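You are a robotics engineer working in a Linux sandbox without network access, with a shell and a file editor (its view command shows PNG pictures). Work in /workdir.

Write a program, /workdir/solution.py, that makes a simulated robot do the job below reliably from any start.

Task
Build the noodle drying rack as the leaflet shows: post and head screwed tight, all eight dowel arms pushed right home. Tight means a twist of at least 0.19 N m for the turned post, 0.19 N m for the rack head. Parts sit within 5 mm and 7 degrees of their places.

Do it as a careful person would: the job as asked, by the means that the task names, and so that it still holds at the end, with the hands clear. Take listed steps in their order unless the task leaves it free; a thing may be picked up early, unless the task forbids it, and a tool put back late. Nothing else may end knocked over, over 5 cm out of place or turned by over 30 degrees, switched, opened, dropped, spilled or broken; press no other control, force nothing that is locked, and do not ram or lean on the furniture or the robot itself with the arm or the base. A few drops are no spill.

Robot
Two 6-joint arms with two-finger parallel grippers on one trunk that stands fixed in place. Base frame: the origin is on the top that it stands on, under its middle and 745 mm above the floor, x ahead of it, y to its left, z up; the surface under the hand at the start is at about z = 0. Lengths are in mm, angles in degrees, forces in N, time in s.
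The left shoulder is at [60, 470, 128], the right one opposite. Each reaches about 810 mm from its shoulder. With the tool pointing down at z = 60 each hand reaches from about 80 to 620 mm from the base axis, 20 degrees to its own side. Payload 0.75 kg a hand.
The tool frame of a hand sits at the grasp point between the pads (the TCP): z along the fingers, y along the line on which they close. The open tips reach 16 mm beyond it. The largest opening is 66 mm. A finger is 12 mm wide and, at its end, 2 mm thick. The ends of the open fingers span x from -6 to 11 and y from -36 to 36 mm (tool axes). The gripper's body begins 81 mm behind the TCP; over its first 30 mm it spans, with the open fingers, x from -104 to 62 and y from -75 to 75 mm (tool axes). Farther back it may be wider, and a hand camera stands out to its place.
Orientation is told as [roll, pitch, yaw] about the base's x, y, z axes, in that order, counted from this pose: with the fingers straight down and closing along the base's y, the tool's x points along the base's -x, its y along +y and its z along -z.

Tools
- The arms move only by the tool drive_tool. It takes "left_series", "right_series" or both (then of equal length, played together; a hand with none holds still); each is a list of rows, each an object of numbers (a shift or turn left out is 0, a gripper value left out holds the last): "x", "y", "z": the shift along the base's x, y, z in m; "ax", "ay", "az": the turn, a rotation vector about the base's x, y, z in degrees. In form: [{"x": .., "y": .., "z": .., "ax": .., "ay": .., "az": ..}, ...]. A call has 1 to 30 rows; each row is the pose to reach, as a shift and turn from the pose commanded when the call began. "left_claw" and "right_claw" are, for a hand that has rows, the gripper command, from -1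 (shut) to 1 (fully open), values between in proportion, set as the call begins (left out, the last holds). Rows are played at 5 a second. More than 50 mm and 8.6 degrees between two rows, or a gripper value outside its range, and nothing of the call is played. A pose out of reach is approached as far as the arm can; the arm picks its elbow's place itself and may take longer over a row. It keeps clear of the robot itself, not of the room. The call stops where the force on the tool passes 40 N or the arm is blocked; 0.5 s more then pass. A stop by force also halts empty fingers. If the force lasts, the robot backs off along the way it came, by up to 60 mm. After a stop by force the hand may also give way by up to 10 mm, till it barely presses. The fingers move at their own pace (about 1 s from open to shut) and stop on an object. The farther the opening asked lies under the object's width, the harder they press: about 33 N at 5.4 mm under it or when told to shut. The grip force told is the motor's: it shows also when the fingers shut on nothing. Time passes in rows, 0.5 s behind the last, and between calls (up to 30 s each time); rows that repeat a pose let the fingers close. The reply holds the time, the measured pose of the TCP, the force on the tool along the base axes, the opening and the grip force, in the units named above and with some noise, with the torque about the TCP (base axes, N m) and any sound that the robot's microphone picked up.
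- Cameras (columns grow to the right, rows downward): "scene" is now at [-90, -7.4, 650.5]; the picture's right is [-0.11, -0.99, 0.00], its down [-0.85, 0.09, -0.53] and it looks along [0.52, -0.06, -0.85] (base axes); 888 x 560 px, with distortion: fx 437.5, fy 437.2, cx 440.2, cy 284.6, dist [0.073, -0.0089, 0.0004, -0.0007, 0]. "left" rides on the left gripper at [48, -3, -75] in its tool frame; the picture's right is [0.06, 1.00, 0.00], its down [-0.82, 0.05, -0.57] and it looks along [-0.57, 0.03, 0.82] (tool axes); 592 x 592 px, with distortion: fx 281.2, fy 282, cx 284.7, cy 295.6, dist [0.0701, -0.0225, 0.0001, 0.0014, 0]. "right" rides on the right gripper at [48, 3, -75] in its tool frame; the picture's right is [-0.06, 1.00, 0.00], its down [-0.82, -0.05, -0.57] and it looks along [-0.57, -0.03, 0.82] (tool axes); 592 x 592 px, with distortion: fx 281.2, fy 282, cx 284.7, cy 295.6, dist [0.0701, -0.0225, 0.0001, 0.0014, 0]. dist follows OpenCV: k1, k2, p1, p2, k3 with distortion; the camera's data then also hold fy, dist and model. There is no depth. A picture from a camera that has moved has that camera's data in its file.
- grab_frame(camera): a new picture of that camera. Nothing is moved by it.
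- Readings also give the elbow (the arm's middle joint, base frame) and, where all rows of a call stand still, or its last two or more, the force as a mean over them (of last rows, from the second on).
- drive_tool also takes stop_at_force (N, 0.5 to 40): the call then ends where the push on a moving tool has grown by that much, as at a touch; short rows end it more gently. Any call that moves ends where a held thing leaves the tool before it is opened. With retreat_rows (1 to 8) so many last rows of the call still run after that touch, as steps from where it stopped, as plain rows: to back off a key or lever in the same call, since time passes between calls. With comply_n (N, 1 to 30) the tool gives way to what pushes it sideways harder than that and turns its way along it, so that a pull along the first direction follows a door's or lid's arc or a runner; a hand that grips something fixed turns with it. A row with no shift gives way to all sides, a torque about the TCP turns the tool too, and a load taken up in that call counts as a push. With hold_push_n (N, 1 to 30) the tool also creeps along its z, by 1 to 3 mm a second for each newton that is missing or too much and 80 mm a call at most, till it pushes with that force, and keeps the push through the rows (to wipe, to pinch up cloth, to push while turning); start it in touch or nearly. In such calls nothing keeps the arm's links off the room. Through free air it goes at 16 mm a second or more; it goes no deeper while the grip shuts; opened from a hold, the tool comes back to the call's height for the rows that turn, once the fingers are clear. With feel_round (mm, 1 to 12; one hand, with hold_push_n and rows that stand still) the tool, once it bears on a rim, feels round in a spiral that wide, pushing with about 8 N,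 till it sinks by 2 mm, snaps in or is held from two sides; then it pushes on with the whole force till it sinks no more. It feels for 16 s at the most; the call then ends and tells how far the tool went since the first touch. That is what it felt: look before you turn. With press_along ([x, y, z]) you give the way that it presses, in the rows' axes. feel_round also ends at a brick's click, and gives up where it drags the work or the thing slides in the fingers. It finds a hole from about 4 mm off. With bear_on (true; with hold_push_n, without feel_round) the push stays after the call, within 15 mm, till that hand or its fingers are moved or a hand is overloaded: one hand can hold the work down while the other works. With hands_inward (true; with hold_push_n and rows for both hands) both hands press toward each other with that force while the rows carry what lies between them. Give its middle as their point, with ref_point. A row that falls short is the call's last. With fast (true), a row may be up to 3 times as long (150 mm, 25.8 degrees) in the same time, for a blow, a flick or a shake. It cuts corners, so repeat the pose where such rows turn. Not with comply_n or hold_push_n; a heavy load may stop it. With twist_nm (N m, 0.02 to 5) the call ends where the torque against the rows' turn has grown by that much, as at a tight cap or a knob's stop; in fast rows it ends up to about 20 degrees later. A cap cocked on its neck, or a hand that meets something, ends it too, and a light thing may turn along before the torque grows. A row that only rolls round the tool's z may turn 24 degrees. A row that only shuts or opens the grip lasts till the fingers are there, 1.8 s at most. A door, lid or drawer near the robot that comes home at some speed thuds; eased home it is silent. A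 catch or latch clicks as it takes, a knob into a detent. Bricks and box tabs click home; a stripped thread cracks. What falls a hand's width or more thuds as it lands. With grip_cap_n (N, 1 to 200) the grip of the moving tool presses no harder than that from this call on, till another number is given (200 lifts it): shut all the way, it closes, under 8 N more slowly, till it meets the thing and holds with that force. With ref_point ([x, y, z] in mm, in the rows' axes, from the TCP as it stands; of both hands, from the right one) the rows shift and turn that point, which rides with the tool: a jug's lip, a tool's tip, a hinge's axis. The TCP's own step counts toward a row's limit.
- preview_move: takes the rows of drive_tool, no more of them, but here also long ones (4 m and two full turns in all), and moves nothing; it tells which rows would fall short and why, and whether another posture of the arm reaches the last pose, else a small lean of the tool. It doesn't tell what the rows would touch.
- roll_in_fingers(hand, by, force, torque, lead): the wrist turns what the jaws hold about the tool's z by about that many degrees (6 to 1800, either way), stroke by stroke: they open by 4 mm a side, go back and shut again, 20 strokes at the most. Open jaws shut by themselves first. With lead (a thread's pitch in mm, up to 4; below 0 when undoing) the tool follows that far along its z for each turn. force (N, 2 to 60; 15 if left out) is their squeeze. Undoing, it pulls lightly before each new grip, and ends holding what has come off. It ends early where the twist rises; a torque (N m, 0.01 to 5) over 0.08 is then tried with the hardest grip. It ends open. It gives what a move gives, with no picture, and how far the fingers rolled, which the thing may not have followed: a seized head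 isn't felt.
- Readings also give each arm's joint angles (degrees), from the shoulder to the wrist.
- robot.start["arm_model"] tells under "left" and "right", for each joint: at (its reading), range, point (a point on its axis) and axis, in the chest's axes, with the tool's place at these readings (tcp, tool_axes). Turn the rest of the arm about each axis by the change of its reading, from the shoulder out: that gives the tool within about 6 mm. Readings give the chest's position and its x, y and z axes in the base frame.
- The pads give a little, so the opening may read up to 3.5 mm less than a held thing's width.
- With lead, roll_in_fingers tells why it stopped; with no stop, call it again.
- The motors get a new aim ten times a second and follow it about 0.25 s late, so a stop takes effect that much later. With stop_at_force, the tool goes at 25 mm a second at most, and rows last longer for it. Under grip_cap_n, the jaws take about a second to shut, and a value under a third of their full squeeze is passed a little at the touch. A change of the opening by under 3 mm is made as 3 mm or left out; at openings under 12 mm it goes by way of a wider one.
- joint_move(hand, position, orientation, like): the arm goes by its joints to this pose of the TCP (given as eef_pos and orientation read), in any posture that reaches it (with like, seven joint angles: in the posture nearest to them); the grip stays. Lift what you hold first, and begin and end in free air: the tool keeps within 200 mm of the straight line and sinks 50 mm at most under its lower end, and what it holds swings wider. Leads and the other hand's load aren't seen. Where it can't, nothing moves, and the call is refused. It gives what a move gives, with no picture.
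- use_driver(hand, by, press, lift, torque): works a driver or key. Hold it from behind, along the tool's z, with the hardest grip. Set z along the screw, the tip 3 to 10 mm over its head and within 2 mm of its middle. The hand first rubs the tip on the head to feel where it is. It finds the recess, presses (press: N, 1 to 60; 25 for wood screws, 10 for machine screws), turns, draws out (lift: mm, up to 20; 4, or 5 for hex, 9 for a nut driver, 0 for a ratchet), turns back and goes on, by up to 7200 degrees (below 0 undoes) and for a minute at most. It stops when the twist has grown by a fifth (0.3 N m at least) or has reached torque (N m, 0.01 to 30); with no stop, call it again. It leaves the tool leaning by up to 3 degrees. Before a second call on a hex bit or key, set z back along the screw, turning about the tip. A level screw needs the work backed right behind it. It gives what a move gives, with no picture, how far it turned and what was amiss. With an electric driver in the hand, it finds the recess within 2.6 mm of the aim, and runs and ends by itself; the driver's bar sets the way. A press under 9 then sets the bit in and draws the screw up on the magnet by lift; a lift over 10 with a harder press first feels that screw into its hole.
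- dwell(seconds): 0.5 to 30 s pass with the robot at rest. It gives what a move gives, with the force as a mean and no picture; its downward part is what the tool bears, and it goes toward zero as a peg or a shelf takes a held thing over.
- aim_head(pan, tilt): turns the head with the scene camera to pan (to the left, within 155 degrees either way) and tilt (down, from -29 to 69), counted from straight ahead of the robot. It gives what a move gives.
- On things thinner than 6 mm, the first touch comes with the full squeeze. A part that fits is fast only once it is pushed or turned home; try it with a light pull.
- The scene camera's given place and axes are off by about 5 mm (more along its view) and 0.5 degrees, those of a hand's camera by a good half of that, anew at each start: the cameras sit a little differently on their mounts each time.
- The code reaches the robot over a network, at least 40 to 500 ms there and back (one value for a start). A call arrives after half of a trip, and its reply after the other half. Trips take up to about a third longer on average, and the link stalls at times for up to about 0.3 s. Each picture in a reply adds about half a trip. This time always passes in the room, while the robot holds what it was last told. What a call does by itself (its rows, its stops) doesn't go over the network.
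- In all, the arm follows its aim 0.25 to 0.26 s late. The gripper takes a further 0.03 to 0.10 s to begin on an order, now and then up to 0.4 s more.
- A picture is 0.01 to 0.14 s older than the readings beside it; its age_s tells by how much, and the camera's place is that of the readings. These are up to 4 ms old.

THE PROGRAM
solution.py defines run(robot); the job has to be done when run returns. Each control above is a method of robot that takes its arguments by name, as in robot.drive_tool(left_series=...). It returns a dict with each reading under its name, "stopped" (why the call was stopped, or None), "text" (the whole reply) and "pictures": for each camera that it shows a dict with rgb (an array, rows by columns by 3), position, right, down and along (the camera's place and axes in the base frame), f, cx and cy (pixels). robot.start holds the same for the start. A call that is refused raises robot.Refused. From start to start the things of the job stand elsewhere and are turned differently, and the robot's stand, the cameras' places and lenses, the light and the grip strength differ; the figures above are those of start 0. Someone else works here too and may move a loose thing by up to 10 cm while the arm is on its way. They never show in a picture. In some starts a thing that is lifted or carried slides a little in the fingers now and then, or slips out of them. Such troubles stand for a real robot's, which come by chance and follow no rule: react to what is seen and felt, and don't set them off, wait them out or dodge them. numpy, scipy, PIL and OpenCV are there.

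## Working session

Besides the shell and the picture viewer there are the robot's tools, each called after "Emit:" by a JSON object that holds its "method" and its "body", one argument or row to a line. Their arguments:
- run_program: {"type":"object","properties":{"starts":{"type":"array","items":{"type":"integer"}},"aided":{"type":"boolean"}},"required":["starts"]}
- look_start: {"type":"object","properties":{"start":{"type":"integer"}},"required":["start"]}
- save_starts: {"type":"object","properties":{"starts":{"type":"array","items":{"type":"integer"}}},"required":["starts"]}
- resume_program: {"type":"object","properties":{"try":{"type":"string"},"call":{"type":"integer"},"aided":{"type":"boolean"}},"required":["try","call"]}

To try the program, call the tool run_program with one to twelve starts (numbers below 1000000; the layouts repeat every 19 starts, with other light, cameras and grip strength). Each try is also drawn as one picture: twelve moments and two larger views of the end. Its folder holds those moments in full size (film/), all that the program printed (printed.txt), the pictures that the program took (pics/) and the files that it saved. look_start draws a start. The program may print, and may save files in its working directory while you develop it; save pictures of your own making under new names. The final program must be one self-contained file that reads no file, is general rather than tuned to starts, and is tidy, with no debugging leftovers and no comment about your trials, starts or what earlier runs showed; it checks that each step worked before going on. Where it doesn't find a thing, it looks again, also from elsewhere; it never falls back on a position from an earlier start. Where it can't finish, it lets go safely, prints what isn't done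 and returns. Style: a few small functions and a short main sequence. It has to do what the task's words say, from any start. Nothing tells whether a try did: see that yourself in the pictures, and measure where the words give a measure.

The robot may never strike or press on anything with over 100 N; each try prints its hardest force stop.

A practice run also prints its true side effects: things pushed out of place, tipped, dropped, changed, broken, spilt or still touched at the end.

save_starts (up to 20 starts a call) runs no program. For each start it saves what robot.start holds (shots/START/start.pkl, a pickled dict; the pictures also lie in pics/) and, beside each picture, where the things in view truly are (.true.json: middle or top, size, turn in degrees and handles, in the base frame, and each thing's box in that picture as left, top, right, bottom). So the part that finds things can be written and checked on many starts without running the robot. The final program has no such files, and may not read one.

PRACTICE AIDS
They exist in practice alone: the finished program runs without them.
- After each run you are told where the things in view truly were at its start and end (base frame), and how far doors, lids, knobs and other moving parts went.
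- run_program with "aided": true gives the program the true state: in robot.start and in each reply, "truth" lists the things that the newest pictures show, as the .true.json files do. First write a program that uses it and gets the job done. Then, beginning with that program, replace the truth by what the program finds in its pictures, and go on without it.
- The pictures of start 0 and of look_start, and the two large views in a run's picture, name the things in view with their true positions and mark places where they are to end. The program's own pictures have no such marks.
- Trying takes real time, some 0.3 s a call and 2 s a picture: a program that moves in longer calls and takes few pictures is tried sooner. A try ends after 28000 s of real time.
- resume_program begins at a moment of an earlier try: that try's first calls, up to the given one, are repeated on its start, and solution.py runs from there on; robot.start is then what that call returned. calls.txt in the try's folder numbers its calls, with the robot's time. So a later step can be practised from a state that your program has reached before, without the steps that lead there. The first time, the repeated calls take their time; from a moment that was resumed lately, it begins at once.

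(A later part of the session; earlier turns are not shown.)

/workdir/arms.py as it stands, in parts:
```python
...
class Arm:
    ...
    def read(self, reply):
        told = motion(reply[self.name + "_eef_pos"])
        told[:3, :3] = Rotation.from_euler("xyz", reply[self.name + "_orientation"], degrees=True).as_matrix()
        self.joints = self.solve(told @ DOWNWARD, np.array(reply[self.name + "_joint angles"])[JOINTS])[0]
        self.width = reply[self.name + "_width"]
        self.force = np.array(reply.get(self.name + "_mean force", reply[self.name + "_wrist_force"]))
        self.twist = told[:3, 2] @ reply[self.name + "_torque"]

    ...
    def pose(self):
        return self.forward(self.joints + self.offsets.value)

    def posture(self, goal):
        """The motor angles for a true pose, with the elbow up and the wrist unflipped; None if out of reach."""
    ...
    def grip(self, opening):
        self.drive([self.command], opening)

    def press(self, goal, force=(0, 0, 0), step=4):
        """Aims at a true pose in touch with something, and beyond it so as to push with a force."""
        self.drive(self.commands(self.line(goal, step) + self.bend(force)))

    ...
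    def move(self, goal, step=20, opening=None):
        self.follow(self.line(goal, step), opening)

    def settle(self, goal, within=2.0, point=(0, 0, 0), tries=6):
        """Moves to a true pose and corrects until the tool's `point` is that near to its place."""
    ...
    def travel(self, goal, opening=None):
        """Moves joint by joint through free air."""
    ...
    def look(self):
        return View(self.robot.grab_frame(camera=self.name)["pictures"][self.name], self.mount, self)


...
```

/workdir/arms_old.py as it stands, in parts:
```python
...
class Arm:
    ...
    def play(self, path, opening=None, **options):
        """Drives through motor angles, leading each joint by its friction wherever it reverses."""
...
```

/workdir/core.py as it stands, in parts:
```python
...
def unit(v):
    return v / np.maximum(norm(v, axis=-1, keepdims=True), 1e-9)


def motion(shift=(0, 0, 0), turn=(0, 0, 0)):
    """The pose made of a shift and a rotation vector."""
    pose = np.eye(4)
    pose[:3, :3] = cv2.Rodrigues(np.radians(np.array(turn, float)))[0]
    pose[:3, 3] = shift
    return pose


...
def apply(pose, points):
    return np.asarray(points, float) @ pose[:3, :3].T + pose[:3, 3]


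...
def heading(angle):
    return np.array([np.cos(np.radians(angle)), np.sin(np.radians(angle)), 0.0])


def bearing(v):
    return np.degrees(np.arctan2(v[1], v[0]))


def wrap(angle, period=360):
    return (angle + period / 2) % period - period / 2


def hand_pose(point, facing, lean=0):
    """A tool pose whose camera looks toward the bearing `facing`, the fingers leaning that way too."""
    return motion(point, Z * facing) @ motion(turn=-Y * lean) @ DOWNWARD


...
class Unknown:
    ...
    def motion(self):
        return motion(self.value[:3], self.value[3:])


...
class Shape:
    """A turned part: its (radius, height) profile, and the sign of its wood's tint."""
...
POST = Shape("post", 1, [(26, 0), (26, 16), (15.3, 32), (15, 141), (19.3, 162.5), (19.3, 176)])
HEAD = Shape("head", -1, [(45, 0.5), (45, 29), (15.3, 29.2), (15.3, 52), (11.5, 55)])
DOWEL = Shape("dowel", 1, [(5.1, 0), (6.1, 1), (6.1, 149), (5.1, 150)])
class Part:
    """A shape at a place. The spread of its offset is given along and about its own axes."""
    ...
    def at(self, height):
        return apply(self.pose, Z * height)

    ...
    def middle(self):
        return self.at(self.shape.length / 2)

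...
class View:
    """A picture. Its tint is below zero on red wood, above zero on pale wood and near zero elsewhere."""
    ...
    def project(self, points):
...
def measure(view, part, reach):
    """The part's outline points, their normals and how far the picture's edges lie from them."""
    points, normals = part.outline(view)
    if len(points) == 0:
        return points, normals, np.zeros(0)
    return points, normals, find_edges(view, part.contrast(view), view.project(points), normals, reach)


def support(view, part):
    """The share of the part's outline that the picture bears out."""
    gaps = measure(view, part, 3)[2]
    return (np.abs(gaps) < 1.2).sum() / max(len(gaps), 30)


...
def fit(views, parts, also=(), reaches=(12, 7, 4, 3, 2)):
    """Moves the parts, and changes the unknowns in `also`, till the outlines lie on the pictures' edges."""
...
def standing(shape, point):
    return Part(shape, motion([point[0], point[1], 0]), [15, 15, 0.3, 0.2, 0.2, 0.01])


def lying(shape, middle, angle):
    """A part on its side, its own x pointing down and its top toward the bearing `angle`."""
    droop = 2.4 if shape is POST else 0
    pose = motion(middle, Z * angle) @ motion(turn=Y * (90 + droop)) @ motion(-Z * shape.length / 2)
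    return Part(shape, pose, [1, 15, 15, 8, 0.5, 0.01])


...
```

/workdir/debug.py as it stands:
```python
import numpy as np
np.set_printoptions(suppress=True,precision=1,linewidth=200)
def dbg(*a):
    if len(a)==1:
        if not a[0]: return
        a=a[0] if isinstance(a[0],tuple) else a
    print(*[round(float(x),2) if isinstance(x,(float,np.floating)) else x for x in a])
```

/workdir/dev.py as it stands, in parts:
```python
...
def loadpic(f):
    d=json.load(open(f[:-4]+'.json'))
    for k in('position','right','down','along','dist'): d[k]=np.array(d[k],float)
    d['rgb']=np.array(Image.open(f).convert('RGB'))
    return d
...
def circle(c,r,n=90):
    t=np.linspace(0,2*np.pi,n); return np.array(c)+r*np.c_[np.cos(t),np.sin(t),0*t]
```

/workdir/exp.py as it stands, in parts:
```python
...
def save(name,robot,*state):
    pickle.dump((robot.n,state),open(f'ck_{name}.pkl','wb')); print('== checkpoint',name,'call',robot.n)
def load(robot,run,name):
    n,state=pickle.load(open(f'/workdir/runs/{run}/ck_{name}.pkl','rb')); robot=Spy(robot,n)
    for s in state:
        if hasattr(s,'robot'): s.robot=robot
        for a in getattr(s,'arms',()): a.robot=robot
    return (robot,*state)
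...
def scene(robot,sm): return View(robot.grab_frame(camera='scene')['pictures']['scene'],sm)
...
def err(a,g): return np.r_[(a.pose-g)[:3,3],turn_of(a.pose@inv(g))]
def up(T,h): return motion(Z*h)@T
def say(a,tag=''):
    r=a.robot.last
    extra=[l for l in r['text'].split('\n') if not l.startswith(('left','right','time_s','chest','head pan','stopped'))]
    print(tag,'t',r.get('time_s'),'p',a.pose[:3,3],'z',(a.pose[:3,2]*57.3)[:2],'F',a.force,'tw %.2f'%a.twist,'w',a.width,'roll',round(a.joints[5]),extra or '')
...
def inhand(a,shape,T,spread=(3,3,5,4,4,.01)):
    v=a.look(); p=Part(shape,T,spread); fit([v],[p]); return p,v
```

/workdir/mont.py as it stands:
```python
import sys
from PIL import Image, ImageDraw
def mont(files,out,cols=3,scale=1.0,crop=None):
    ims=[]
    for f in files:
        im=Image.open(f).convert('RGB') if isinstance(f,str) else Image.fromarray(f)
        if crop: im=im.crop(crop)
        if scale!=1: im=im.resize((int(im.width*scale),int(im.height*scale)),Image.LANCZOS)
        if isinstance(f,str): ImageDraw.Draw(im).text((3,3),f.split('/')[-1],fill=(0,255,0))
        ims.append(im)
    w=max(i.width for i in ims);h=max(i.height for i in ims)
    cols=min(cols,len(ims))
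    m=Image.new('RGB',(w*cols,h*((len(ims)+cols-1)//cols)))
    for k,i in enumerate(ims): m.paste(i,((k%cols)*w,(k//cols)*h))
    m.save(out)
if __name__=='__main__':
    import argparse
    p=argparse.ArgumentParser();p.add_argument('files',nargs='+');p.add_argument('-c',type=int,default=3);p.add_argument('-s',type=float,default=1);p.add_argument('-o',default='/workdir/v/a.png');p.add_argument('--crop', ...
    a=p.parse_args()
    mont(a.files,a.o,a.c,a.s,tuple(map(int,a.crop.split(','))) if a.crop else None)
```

View /workdir/v/a.png

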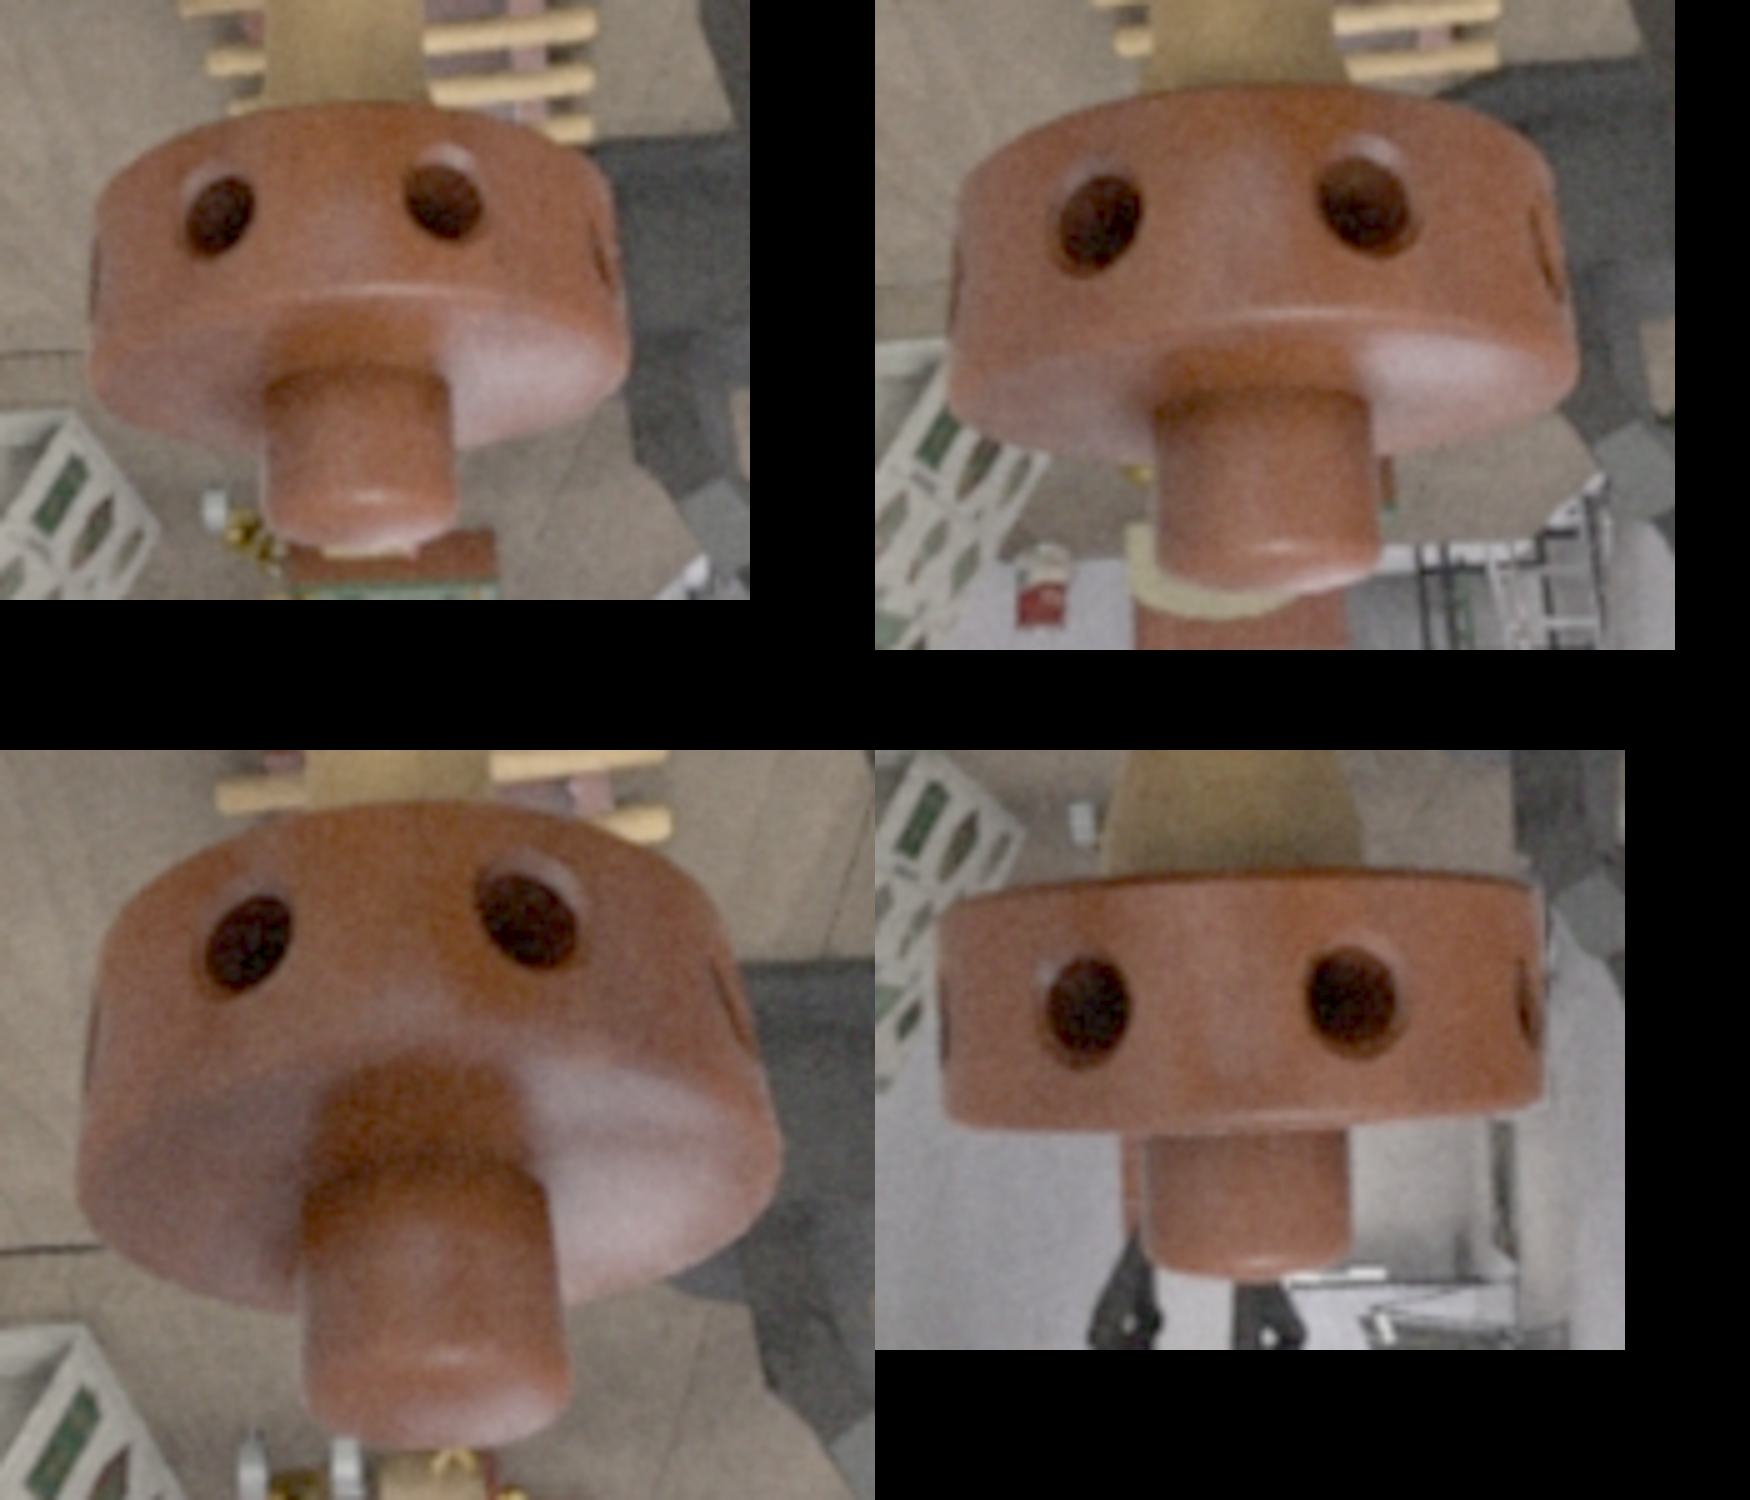

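```bash
cd /workdir && cat dev.py | head -30; cat > t_head.py <<'EOF'
from exp import *
from dev import loadpic
from mont import mont
from scipy.optimize import least_squares
np.set_printoptions(precision=2)
n,(L,R,sm,parts,foot)=pickle.load(open('runs/015_start0/ck_headon.pkl','rb'))
P='runs/015_start0/pics/'
R.joints=R.posture(hand_pose([220,-130,240],90,30))
views=[View(loadpic(P+f+'_right'),R.mount,R) for f in('231','233','235','237')]
foot=standing(FOOT,[217,-5]); post=Part(POST,motion([217,-5,26]),[10,10,2,.2,.2,.01]); head=Part(HEAD,motion([217,-5,202]),[10,10,3,.2,.2,.01])
fit(views,[foot,post,head],[v.play for v in views]); print(foot.at(0),post.at(0),head.at(0),[v.play.value for v in views])
def mk(p): return Shape('head',-1,[(p[0]-1.5,0),(p[0],1.5),(p[0],p[1]-2),(p[0]-2,p[1]),(p[2],p[1]+p[5]),(p[2],p[3]-p[4]),(p[2]-p[4],p[3])])
for v in views:
    pts,nr,g=measure(v,head,4); loc=apply(inv(head.pose),pts); d=norm(pts-v.pose[:3,3],axis=1)/281
    for lo,hi,r0,r1 in((-1,1,40,50),(1,28,40,50),(28,30,40,50),(30,51,10,20),(51,56,5,20)):
        m=(loc[:,2]>lo)&(loc[:,2]<hi)&(norm(loc[:,:2],axis=1)>r0)&(norm(loc[:,:2],axis=1)<r1)&~np.isnan(g)
        if m.any(): print(lo,hi,m.sum(),np.median((g*d)[m]).round(2),end=' | ')
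    print()
# holes: triangulate dark blobs
rays=[]
for v in views:
    c=v.project(head.at(15)); dark=cv2.GaussianBlur(v.rgb[...,0],(0,0),.7); x,y=c.astype(int); ref=np.median(dark[y-15:y+15,x-30:x+30])
    m=np.zeros(dark.shape,np.uint8); m[y-50:y+15,x-45:x+45]=1; n,lab,st,cen=cv2.connectedComponentsWithStats(((dark<ref*.55)&(m>0)).astype(np.uint8))
    good=[i for i in range(1,n) if 120<st[i,4]<700 and st[i,4]/st[i,2]/st[i,3]>.65]; good.sort(key=lambda i:cen[i,0]); print([(cen[i],st[i,2:]) for i in good]); rays.append([(cen[i],st[i,4]) for i in good])
for k in (0,1):
    f=lambda X:np.concatenate([v.project(X)-r[k][0] for v,r in zip(views,rays) if len(r)==2]); s=least_squares(f,head.at(15)-Y*40); d=s.x-head.at(0); print(d,norm(d[:2]),bearing(d),s.fun)
    for v,r in zip(views,rays):
        if len(r)!=2: continue
        to=v.pose[:3,3]-s.x; loc=apply(inv(v.pose),s.x); 
        print('   r for incl 0,10',[np.sqrt(r[k][1]/np.pi*loc[2]**3/norm(loc)/281**2/(unit(to)@(unit(d*[1,1,0])*np.cos(i)+Z*np.sin(i)))).round(2) for i in(0,.1745)])
EOF
OMP_NUM_THREADS=1 python3 t_head.py
```

```text
import numpy as np, json, cv2, pickle, glob, os
from PIL import Image
from scipy.spatial.transform import Rotation as Rot
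def loadpic(f):
    d=json.load(open(f[:-4]+'.json'))
    for k in('position','right','down','along','dist'): d[k]=np.array(d[k],float)
    d['rgb']=np.array(Image.open(f).convert('RGB'))
    return d
def camT(d):
    R=np.c_[d['right'],d['down'],d['along']]
    u,_,v=np.linalg.svd(R); return np.array(d['position'],float),u@v
def proj(d,P,pose=None):
    p,R=pose or camT(d)
    c=(np.atleast_2d(P)-p)@R
    x=c[:,0]/c[:,2];y=c[:,1]/c[:,2];r2=x*x+y*y
    k1,k2,p1,p2,k3=d['dist']
    g=1+k1*r2+k2*r2*r2+k3*r2**3
    return np.c_[(x*g+2*p1*x*y+p2*(r2+2*x*x))*d['f']+d['cx'],(y*g+p1*(r2+2*y*y)+2*p2*x*y)*d['fy']+d['cy']]
def rays(d,uv,pose=None):
    p,R=pose or camT(d)
    K=np.array([[d['f'],0,d['cx']],[0,d['fy'],d['cy']],[0,0,1]])
    n=cv2.undistortPointsIter(np.array(uv,float).reshape(-1,1,2),K,d['dist'],None,None,(3,30,1e-8)).reshape(-1,2)
    return np.c_[n,np.ones(len(n))]@R.T
def onplane(d,uv,z,pose=None):
    p,R=pose or camT(d); r=rays(d,uv,pose)
    return p+r*((z-p[2])/r[:,2])[:,None]
def circle(c,r,n=90):
    t=np.linspace(0,2*np.pi,n); return np.array(c)+r*np.c_[np.cos(t),np.sin(t),0*t]Traceback (most recent call last):
  File "/workdir/t_head.py", line 9, in <module>
    views=[View(loadpic(P+f+'_right'),R.mount,R) for f in('231','233','235','237')]
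                ~~~~~~~^^^^^^^^^^^^^^
  File "/workdir/dev.py", line 5, in loadpic
    d=json.load(open(f[:-4]+'.json'))
                ~~~~^^^^^^^^^^^^^^^^
FileNotFoundError: [Errno 2] No such file or directory: 'runs/015_start0/pics/231_r.json'
```

```bash
cd /workdir && sed -i "s/f+'_right')/f+'_right.png')/" t_head.py && OMP_NUM_THREADS=1 python3 t_head.py
```

```text
[218.03  -4.97  -0.06] [218.23  -5.43  26.49] [218.29  -5.96 204.02] [array([-0.19,  0.03, -0.35,  0.1 ,  0.13, -0.07]), array([-0.11,  0.07, -0.21,  0.1 ,  0.1 , -0.05]), array([ 0.12, -0.31, -0.09,  0.08, -0.04,  0.03]), array([ 0.17,  0.24,  0.33,  0.02,  0.25, -0.09])]
-1 1 22 0.34 | 1 28 18 0.0 | 28 30 50 0.01 | 30 51 5 0.05 | 51 56 8 -0.24 | 
-1 1 35 0.29 | 1 28 21 -0.06 | 28 30 48 0.23 | 30 51 10 0.13 | 51 56 13 -1.65 | 
-1 1 29 -0.03 | 1 28 21 -0.09 | 28 30 69 -0.04 | 30 51 7 0.19 | 51 56 23 -0.99 | 
-1 1 30 0.86 | 1 28 23 0.0 | 28 30 43 0.03 | 30 51 10 0.05 | 51 56 12 -1.98 | 
[(array([263.47, 298.13]), array([ 14,  17, 180], dtype=int32)), (array([308.12, 295.34]), array([ 16,  14, 176], dtype=int32))]
[(array([259.36, 319.27]), array([ 18,  20, 271], dtype=int32)), (array([312.22, 316.05]), array([ 19,  19, 273], dtype=int32))]
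[(array([264.35, 373.34]), array([ 17,  20, 244], dtype=int32)), (array([319.99, 369.  ]), array([ 19,  19, 275], dtype=int32))]
[(array([252.04, 286.72]), array([ 17,  23, 313], dtype=int32)), (array([304.68, 284.82]), array([ 19,  19, 293], dtype=int32))]
[ 18.67 -37.94  14.2 ] 42.29002864380136 -63.79675913099341 [ 0.07 -0.2   0.08 -0.56 -0.37  0.46  0.25  0.21]
   r for incl 0,10 [np.float64(6.39), np.float64(6.16)]
   r for incl 0,10 [np.float64(6.55), np.float64(6.36)]
   r for incl 0,10 [np.float64(6.03), np.float64(5.74)]
   r for incl 0,10 [np.float64(6.78), np.float64(6.81)]
[-14.08 -39.56  14.39] 41.99443032053972 -109.5902406611974 [-0.09 -0.1  -0.2  -0.71 -0.12  0.52  0.4   0.26]
   r for incl 0,10 [np.float64(5.95), np.float64(5.75)]
   r for incl 0,10 [np.float64(6.19), np.float64(6.02)]
   r for incl 0,10 [np.float64(6.02), np.float64(5.75)]
   r for incl 0,10 [np.float64(6.2), np.float64(6.23)]
```

```bash
cd /workdir && cat > t_head.py <<'EOF'
from exp import *
from dev import loadpic
from mont import mont
np.set_printoptions(precision=2)
n,(L,R,sm,parts,foot)=pickle.load(open('runs/015_start0/ck_headon.pkl','rb'))
P='runs/015_start0/pics/'
R.joints=R.posture(hand_pose([220,-130,240],90,30))
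H=Shape('head',-1,[(43.3,0),(45,2),(45,29.7),(43.3,31.8),(15.2,33),(15.2,50.5),(13,53.5),(7,55)])
def report(v,head):
    pts,nr,g=measure(v,head,4); loc=apply(inv(head.pose),pts); d=apply(inv(v.pose),pts)[:,2]/281
    k=np.abs(np.c_[norm(loc[:,:2],axis=1),loc[:,2]][:,None]-head.shape.profile).sum(2); mid=k.min(1)>1.5; k=k.argmin(1)
    for i in range(len(head.shape.profile)):
        m=(k==i)&~mid&~np.isnan(g); print('%d:%3d %5.2f'%(i,m.sum(),np.median((g*d)[m]) if m.any() else 0),end=' |')
    print(support(v,head))
    im=cv2.resize((255*(v.rgb/255)**.7).astype(np.uint8),None,fx=3,fy=3,interpolation=cv2.INTER_CUBIC); s=v.project(pts)
    for p in s: cv2.circle(im,tuple(((p+.5)*3).astype(int)),1,(0,255,0),-1)
    c=(s.mean(0)*3).astype(int); w=int(np.abs(s-s.mean(0)).max()*3.3); return cv2.resize(im[max(c[1]-w,0):c[1]+w,c[0]-w:c[0]+w],(560,560))
views=[View(loadpic(P+f+'_right.png'),R.mount,R) for f in('231','233','235','237')]
foot=standing(FOOT,[217,-5]); post=Part(POST,motion([217,-5,26]),[10,10,2,.2,.2,.01]); head=Part(H,motion([217,-5,202]),[10,10,3,.2,.2,.01])
fit(views,[foot,post,head],[v.play for v in views]); print(foot.at(0),post.at(0),head.at(0))
ims=[report(v,head) for v in views]
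R.joints=R.posture(hand_pose([328,-315,107],90)); v=View(loadpic(P+'157_right.png'),R.mount,R); h=standing(H,[328,-315]); fit([v],[h]); print(h.at(0)); ims.append(report(v,h))
v=View(loadpic(P+'163_right.png'),R.mount,R); h=Part(H,motion(apply(v.tool,Z*48)),[2,2,1,.5,.5,.01]); fit([v],[h]); print((inv(v.tool)@h.pose)[:3,3],h.offset.value); ims.append(report(v,h))
mont(ims,'v/a.png',3)
EOF
OMP_NUM_THREADS=1 python3 t_head.py
```

```text
[218.06  -4.48  -0.03] [218.3   -5.19  26.7 ] [218.22  -5.09 202.04]
0: 16 -0.04 |1: 22  0.03 |2: 15 -0.07 |3: 42 -0.02 |4:  0  0.00 |5:  2  1.83 |6:  8  1.65 |7:  1  2.62 |0.6290322580645161
0: 26 -0.08 |1: 17  0.06 |2:  8 -0.01 |3: 40  0.02 |4:  0  0.00 |5:  4  1.03 |6:  7  1.16 |7:  4  0.97 |0.5873015873015873
0: 19 -0.20 |1: 35  0.01 |2: 18 -0.02 |3: 47 -0.06 |4:  0  0.00 |5:  5  0.88 |6: 22  1.63 |7:  1  1.33 |0.5856573705179283
0: 29 -0.17 |1:  4 -0.09 |2:  3 -0.35 |3: 35 -0.27 |4:  0  0.00 |5:  1  0.34 |6: 14  1.58 |7:  4  1.29 |0.5365853658536586
[ 328.74 -315.51    0.06]
0:  0  0.00 |1: 49  0.11 |2:223 -0.03 |3: 24  0.60 |4:  0  0.00 |5:  0  0.00 |6:  0  0.00 |7:  0  0.00 |0.7365853658536585
[ 1.54  1.29 48.51] [-1.34 -1.5  -0.5   0.24  0.   -0.  ]
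0:  0  0.00 |1: 30 -0.36 |2:255  0.02 |3: 78 -0.05 |4:  0  0.00 |5:  0  0.00 |6:  0  0.00 |7:  0  0.00 |0.48863636363636365
```

View /workdir/v/a.png

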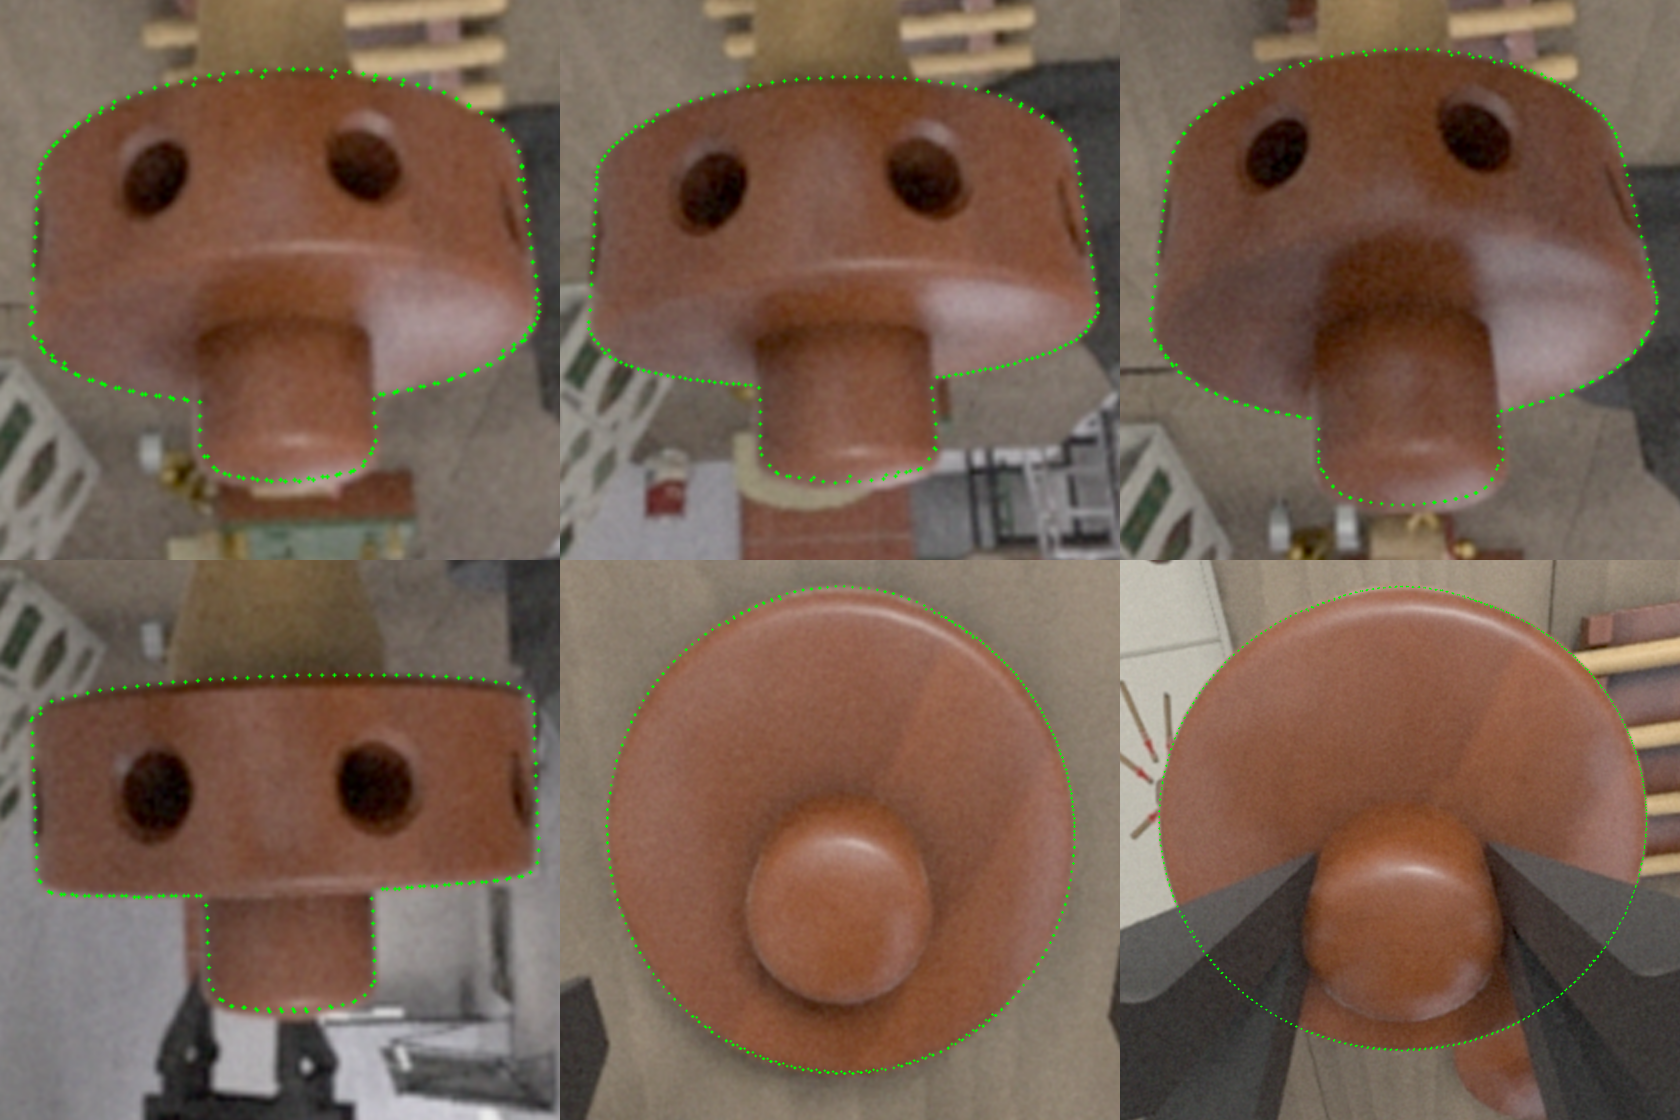

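```bash
cd /workdir && python3 - <<'EOF'
s=open('core.py').read()
s=s.replace('[(45, 0.5), (45, 29), (15.3, 29.2), (15.3, 52), (11.5, 55)]','[(43.3, 0), (45, 2), (45, 29.7), (43.3, 31.8), (16, 32), (16, 52), (14, 54.6), (8, 55.3)]')
open('core.py','w').write(s)
EOF
cat > solution.py <<'EOF'
import sys; sys.path.insert(0,'/workdir')
from exp import *
def dow(robot,near):
    ds=[t for t in robot.last['truth'] if t['name']=='dowel arm' and t['centre'][2]>100]
    hd=[t for t in robot.last['truth'] if t['name']=='rack head']
    for t in ds:
        d=np.array(t['centre'])-hd[0]['centre']; print('     D r %.1f az %.1f z %d'%(norm(d[:2]),bearing(d),t['centre'][2]),'yaw',t['yaw'],'tilt',t['tilt'],t['foot_top_z'],'head',hd[0]['centre'],hd[0]['yaw'],hd[0]['tilt'])
def run(robot):
    robot,L,R,sm,parts,foot=load(robot,'015_start0','headon')
    held={}; G={}
    c=np.array([218.2,-5.1,0])
    for a,lean,az in((R,20,-109),(L,35,71)):
        d=min([p for p in parts[3:] if p.middle[1]*a.side>0],key=lambda p:abs(p.middle[1]))
        d=lying(DOWEL,d.middle,wrap(bearing(d.axis),180))
        gr=lambda: hand_pose(d.at(50),bearing(d.axis),lean)@motion(-Z*9)
        a.travel(up(gr(),150)); a.move(up(gr(),60)); v=a.look(); fit([v],[d]); print(d.middle,d.axis,support(v,d))
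        a.grip(30); a.settle(up(gr(),25),2); a.settle(gr(),1.5); a.grip(0); say(a,'grip'); print(err(a,gr()))
        held[a]=inv(a.pose)@d.pose; a.look()
        a.move(up(a.pose,60)); p,v=inhand(a,DOWEL,a.pose@held[a],(1,1,6,1,2,.01)); print(p.offset.value,support(v,p))
        mouth=c+heading(az)*42.2+Z*218.3
        G[a]=motion(mouth,Z*(az+180))@motion(turn=Y*100)@motion(-Z*150)
        a.travel(hand_pose([200,a.side*300,260],az+180,lean)); 
        tip=apply(held[a],Z*150)
        a.settle(G[a]@motion(-Z*40)@inv(held[a]),2,tip); a.look()
        a.settle(G[a]@motion(-Z*14)@inv(held[a]),1,tip); a.look(); print(a.joints)
    scene(robot,sm); a.grip(0); dow(robot,0)
    save('front',robot,L,R,sm,parts,held[L],held[R],G[L],G[R])
    a=R; tip=apply(held[a],Z*150)
    for s in range(-4,26,4):
        a.press(G[a]@motion(Z*s)@inv(held[a]),step=3); say(a,str(s)); print('    tip',apply(inv(G[a])@a.pose,tip)-Z*150); dow(robot,0)
    a.look(); scene(robot,sm)
EOF
```

```text
(no output)
```

Emit:
{"method": "resume_program", "body": {
  "try": "015_start0",
  "call": 203,
  "aided": true
}}

```text
start 0: the program ran to its end; ended at 483 s after 54 calls; force stops 0; side effects: nr arm is still touched; nr arm is still touched; picture: runs/016_start0/film.png
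truly, at the start (base frame, mm): noodle rack foot middle [260.0, 13.0, 20.0], turned 165.0 degrees; dowel arm middle [190.0, 326.0, 20.0], turned 6.0 degrees; dowel arm middle [195.0, 283.0, 20.0], turned 6.0 degrees; dowel arm middle [200.0, 241.0, 20.0], turned 6.0 degrees; dowel arm middle [205.0, 196.0, 20.0], turned 6.0 degrees; dowel arm middle [168.0, -180.0, 20.0], turned 1.0 degrees; dowel arm middle [169.0, -223.0, 20.0], turned 1.0 degrees; dowel arm middle [170.0, -266.0, 20.0], turned 1.0 degrees; dowel arm middle [171.0, -309.0, 20.0], turned 1.0 degrees; turned post middle [453.0, 318.0, 23.0], turned 85.0 degrees; rack head middle [327.0, -314.0, 28.0], turned -118.0 degrees; rack leaflet middle [524.0, -404.0, 133.0], turned -90.0 degrees; dowel rest middle [170.0, -246.0, 10.0], turned -89.0 degrees; dowel rest middle [198.0, 261.0, 10.0], turned -84.0 degrees
truly, at the end (base frame, mm): noodle rack foot middle [219.0, 12.0, 20.0], turned -150.0 degrees; dowel arm middle [191.0, 325.0, 20.0], turned 6.0 degrees; dowel arm middle [195.0, 282.0, 20.0], turned 6.0 degrees; dowel arm middle [200.0, 239.0, 20.0], turned 6.0 degrees; dowel arm middle [261.0, 118.0, 232.0], turned -110.0 degrees; dowel arm middle [183.0, -91.0, 227.0], turned 72.0 degrees; dowel arm middle [169.0, -222.0, 20.0], turned 1.0 degrees; dowel arm middle [170.0, -265.0, 20.0], turned 1.0 degrees; dowel arm middle [171.0, -308.0, 20.0], turned 1.0 degrees; turned post middle [219.0, 12.0, 121.0], turned -154.0 degrees; rack head middle [219.0, 12.0, 229.0], turned 68.0 degrees; dowel rest middle [170.0, -244.0, 10.0], turned -89.0 degrees; dowel rest middle [197.0, 260.0, 10.0], turned -84.0 degrees
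eckpoint front call 247
-4 t 474.4 p [ 169.7 -143.9  243.4] z [3.3 9.3] F [-3.  -6.2 -4.4] tw -0.02 w 10.3 roll -2 
    tip [ 1.5  1.1 -4.6]
     D r 128.8 az 70.0 z 232 yaw -109.0 tilt 15 [211.0, 253.0] head [216.0, -4.0, 229.0] 71.0 0
     D r 118.9 az -109.7 z 232 yaw 71.0 tilt 15 [212.0, 252.0] head [216.0, -4.0, 229.0] 71.0 0
0 t 475.5 p [ 171.3 -141.2  242.6] z [3.2 9.2] F [-3.1 -6.7 -3.5] tw 0.01 w 10.3 roll -2 
    tip [ 2.   0.6 -1.5]
     D r 128.8 az 70.0 z 232 yaw -109.0 tilt 15 [211.0, 253.0] head [216.0, -4.0, 229.0] 71.0 0
     D r 115.8 az -109.7 z 231 yaw 72.0 tilt 15 [210.0, 251.0] head [216.0, -4.0, 229.0] 71.0 0
4 t 476.5 p [ 173.  -137.5  241.7] z [3.3 9.2] F [ -3.5 -10.8  -5.5] tw 0.03 w 10.3 roll -2 
    tip [ 2.2 -0.2  2.7]
     D r 128.8 az 70.0 z 232 yaw -109.0 tilt 15 [211.0, 253.0] head [216.0, -4.0, 229.0] 71.0 0
     D r 111.3 az -109.4 z 230 yaw 71.0 tilt 15 [210.0, 250.0] head [216.0, -4.0, 229.0] 71.0 0
8 t 477.6 p [ 174.2 -134.5  241. ] z [3.2 9.2] F [ -3.7 -12.2  -5.3] tw 0.01 w 10.3 roll -2 
    tip [ 2.2 -0.1  6. ]
     D r 125.6 az 70.0 z 232 yaw -109.0 tilt 15 [211.0, 253.0] head [217.0, -1.0, 229.0] 70.0 0
     D r 111.3 az -109.4 z 230 yaw 71.0 tilt 16 [210.0, 250.0] head [217.0, -1.0, 229.0] 70.0 0
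12 t 478.9 p [ 175.5 -130.2  240. ] z [3.2 9. ] F [ -4.  -10.9  -4. ] tw 0.01 w 10.3 roll -2 
    tip [ 2.8  0.1 10.5]
     D r 121.5 az 69.8 z 232 yaw -109.0 tilt 15 [211.0, 253.0] head [218.0, 3.0, 229.0] 70.0 0
     D r 111.3 az -109.4 z 229 yaw 71.0 tilt 16 [209.0, 248.0] head [218.0, 3.0, 229.0] 70.0 0
16 t 479.9 p [ 176.7 -126.9  239.7] z [3.2 9. ] F [ -3.8 -11.4  -3.4] tw -0.01 w 10.3 roll -2 
    tip [ 2.5  0.  14.1]
     D r 118.3 az 69.7 z 232 yaw -109.0 tilt 15 [211.0, 253.0] head [219.0, 6.0, 229.0] 70.0 0
     D r 111.0 az -108.9 z 228 yaw 71.0 tilt 16 [209.0, 248.0] head [219.0, 6.0, 229.0] 70.0 0
20 t 481.1 p [ 177.2 -123.5  238.9] z [3.  8.8] F [ -4.4 -11.6  -1.9] tw -0.01 w 10.3 roll -2 
    tip [ 3.3  1.2 17.5]
     D r 115.9 az 68.7 z 232 yaw -110.0 tilt 16 [210.0, 253.0] head [219.0, 9.0, 229.0] 69.0 0
     D r 110.1 az -109.1 z 228 yaw 72.0 tilt 17 [209.0, 246.0] head [219.0, 9.0, 229.0] 69.0 0
24 t 482.4 p [ 177.1 -120.   237.2] z [2.9 8.6] F [ -4.9 -13.2  -3.1] tw 0.13 w 10.3 roll -2 
    tip [ 4.8  2.8 21. ]
     D r 114.0 az 68.4 z 232 yaw -110.0 tilt 17 [209.0, 254.0] head [219.0, 12.0, 229.0] 68.0 0
     D r 109.1 az -109.3 z 227 yaw 72.0 tilt 17 [209.0, 244.0] head [219.0, 12.0, 229.0] 68.0 0
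```

```bash
cd /workdir && cat runs/016_start0/printed.txt | cut -c1-200 | head -70; python3 mont.py $(ls runs/016_start0/pics/*.png | tail -13) -c 5 -s 0.66 --crop 0,0,600,592
```

```text
[ 170.6 -181.8   19. ] [ 1.  0. -0.] 0.6589861751152074
  settle right 1 [-0.2 -0.3  1. ]
  settle right 2 [ 0.3 -0.2 -0.9]
grip t 426.3 p [ 142.7 -182.7   26.6] z [19.5  0.4] F [ 0.8 -0.8  0.5] tw 0.06 w 10.1 roll 103 
[ 0.1 -0.3 -0.9 -0.1  0.   0.1]
[ 0.1  1.   0.7  0.7  3.4 -0. ] 0.42792792792792794
  settle right 2 [0.8 0.3 0.9]
  settle right 5 [-0.4 -0.7 -0.5]
[ 70.9 -11.5 100.    1.6  82.2  -1.7]
[203.7 193.6  21.3] [1.  0.1 0. ] 0.7379912663755459
  settle left 1 [0.  0.2 0.4]
  settle left 1 [-1.4 -0.5 -0. ]
grip t 456.1 p [171.8 190.6  27.1] z [32.8  3.2] F [-0.5  1.8  4. ] tw 0.07 w 10.1 roll 125 
[-1.8 -0.  -1.4  0.1 -0.1 -0.2]
[0.6 0.2 3.9 0.4 0.6 0. ] 0.39712918660287083
  settle left 2 [ 1.8  0.  -0.2]
  settle left 2 [-0.  -0.1 -0.2]
[ 43.8  -3.6  94.6  25.1  80.2 -68.3]
     D r 129.7 az 70.2 z 232 yaw -109.0 tilt 15 [211.0, 253.0] head [216.0, -4.0, 229.0] 71.0 0
     D r 129.4 az -109.4 z 237 yaw 71.0 tilt 14 [218.0, 256.0] head [216.0, -4.0, 229.0] 71.0 0
== checkpoint front call 247
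-4 t 474.4 p [ 169.7 -143.9  243.4] z [3.3 9.3] F [-3.  -6.2 -4.4] tw -0.02 w 10.3 roll -2 
    tip [ 1.5  1.1 -4.6]
     D r 128.8 az 70.0 z 232 yaw -109.0 tilt 15 [211.0, 253.0] head [216.0, -4.0, 229.0] 71.0 0
     D r 118.9 az -109.7 z 232 yaw 71.0 tilt 15 [212.0, 252.0] head [216.0, -4.0, 229.0] 71.0 0
0 t 475.5 p [ 171.3 -141.2  242.6] z [3.2 9.2] F [-3.1 -6.7 -3.5] tw 0.01 w 10.3 roll -2 
    tip [ 2.   0.6 -1.5]
     D r 128.8 az 70.0 z 232 yaw -109.0 tilt 15 [211.0, 253.0] head [216.0, -4.0, 229.0] 71.0 0
     D r 115.8 az -109.7 z 231 yaw 72.0 tilt 15 [210.0, 251.0] head [216.0, -4.0, 229.0] 71.0 0
4 t 476.5 p [ 173.  -137.5  241.7] z [3.3 9.2] F [ -3.5 -10.8  -5.5] tw 0.03 w 10.3 roll -2 
    tip [ 2.2 -0.2  2.7]
     D r 128.8 az 70.0 z 232 yaw -109.0 tilt 15 [211.0, 253.0] head [216.0, -4.0, 229.0] 71.0 0
     D r 111.3 az -109.4 z 230 yaw 71.0 tilt 15 [210.0, 250.0] head [216.0, -4.0, 229.0] 71.0 0
8 t 477.6 p [ 174.2 -134.5  241. ] z [3.2 9.2] F [ -3.7 -12.2  -5.3] tw 0.01 w 10.3 roll -2 
    tip [ 2.2 -0.1  6. ]
     D r 125.6 az 70.0 z 232 yaw -109.0 tilt 15 [211.0, 253.0] head [217.0, -1.0, 229.0] 70.0 0
     D r 111.3 az -109.4 z 230 yaw 71.0 tilt 16 [210.0, 250.0] head [217.0, -1.0, 229.0] 70.0 0
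12 t 478.9 p [ 175.5 -130.2  240. ] z [3.2 9. ] F [ -4.  -10.9  -4. ] tw 0.01 w 10.3 roll -2 
    tip [ 2.8  0.1 10.5]
     D r 121.5 az 69.8 z 232 yaw -109.0 tilt 15 [211.0, 253.0] head [218.0, 3.0, 229.0] 70.0 0
     D r 111.3 az -109.4 z 229 yaw 71.0 tilt 16 [209.0, 248.0] head [218.0, 3.0, 229.0] 70.0 0
16 t 479.9 p [ 176.7 -126.9  239.7] z [3.2 9. ] F [ -3.8 -11.4  -3.4] tw -0.01 w 10.3 roll -2 
    tip [ 2.5  0.  14.1]
     D r 118.3 az 69.7 z 232 yaw -109.0 tilt 15 [211.0, 253.0] head [219.0, 6.0, 229.0] 70.0 0
     D r 111.0 az -108.9 z 228 yaw 71.0 tilt 16 [209.0, 248.0] head [219.0, 6.0, 229.0] 70.0 0
20 t 481.1 p [ 177.2 -123.5  238.9] z [3.  8.8] F [ -4.4 -11.6  -1.9] tw -0.01 w 10.3 roll -2 
    tip [ 3.3  1.2 17.5]
     D r 115.9 az 68.7 z 232 yaw -110.0 tilt 16 [210.0, 253.0] head [219.0, 9.0, 229.0] 69.0 0
     D r 110.1 az -109.1 z 228 yaw 72.0 tilt 17 [209.0, 246.0] head [219.0, 9.0, 229.0] 69.0 0
24 t 482.4 p [ 177.1 -120.   237.2] z [2.9 8.6] F [ -4.9 -13.2  -3.1] tw 0.13 w 10.3 roll -2 
    tip [ 4.8  2.8 21. ]
     D r 114.0 az 68.4 z 232 yaw -110.0 tilt 17 [209.0, 254.0] head [219.0, 12.0, 229.0] 68.0 0
     D r 109.1 az -109.3 z 227 yaw 72.0 tilt 17 [209.0, 244.0] head [219.0, 12.0, 229.0] 68.0 0
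```

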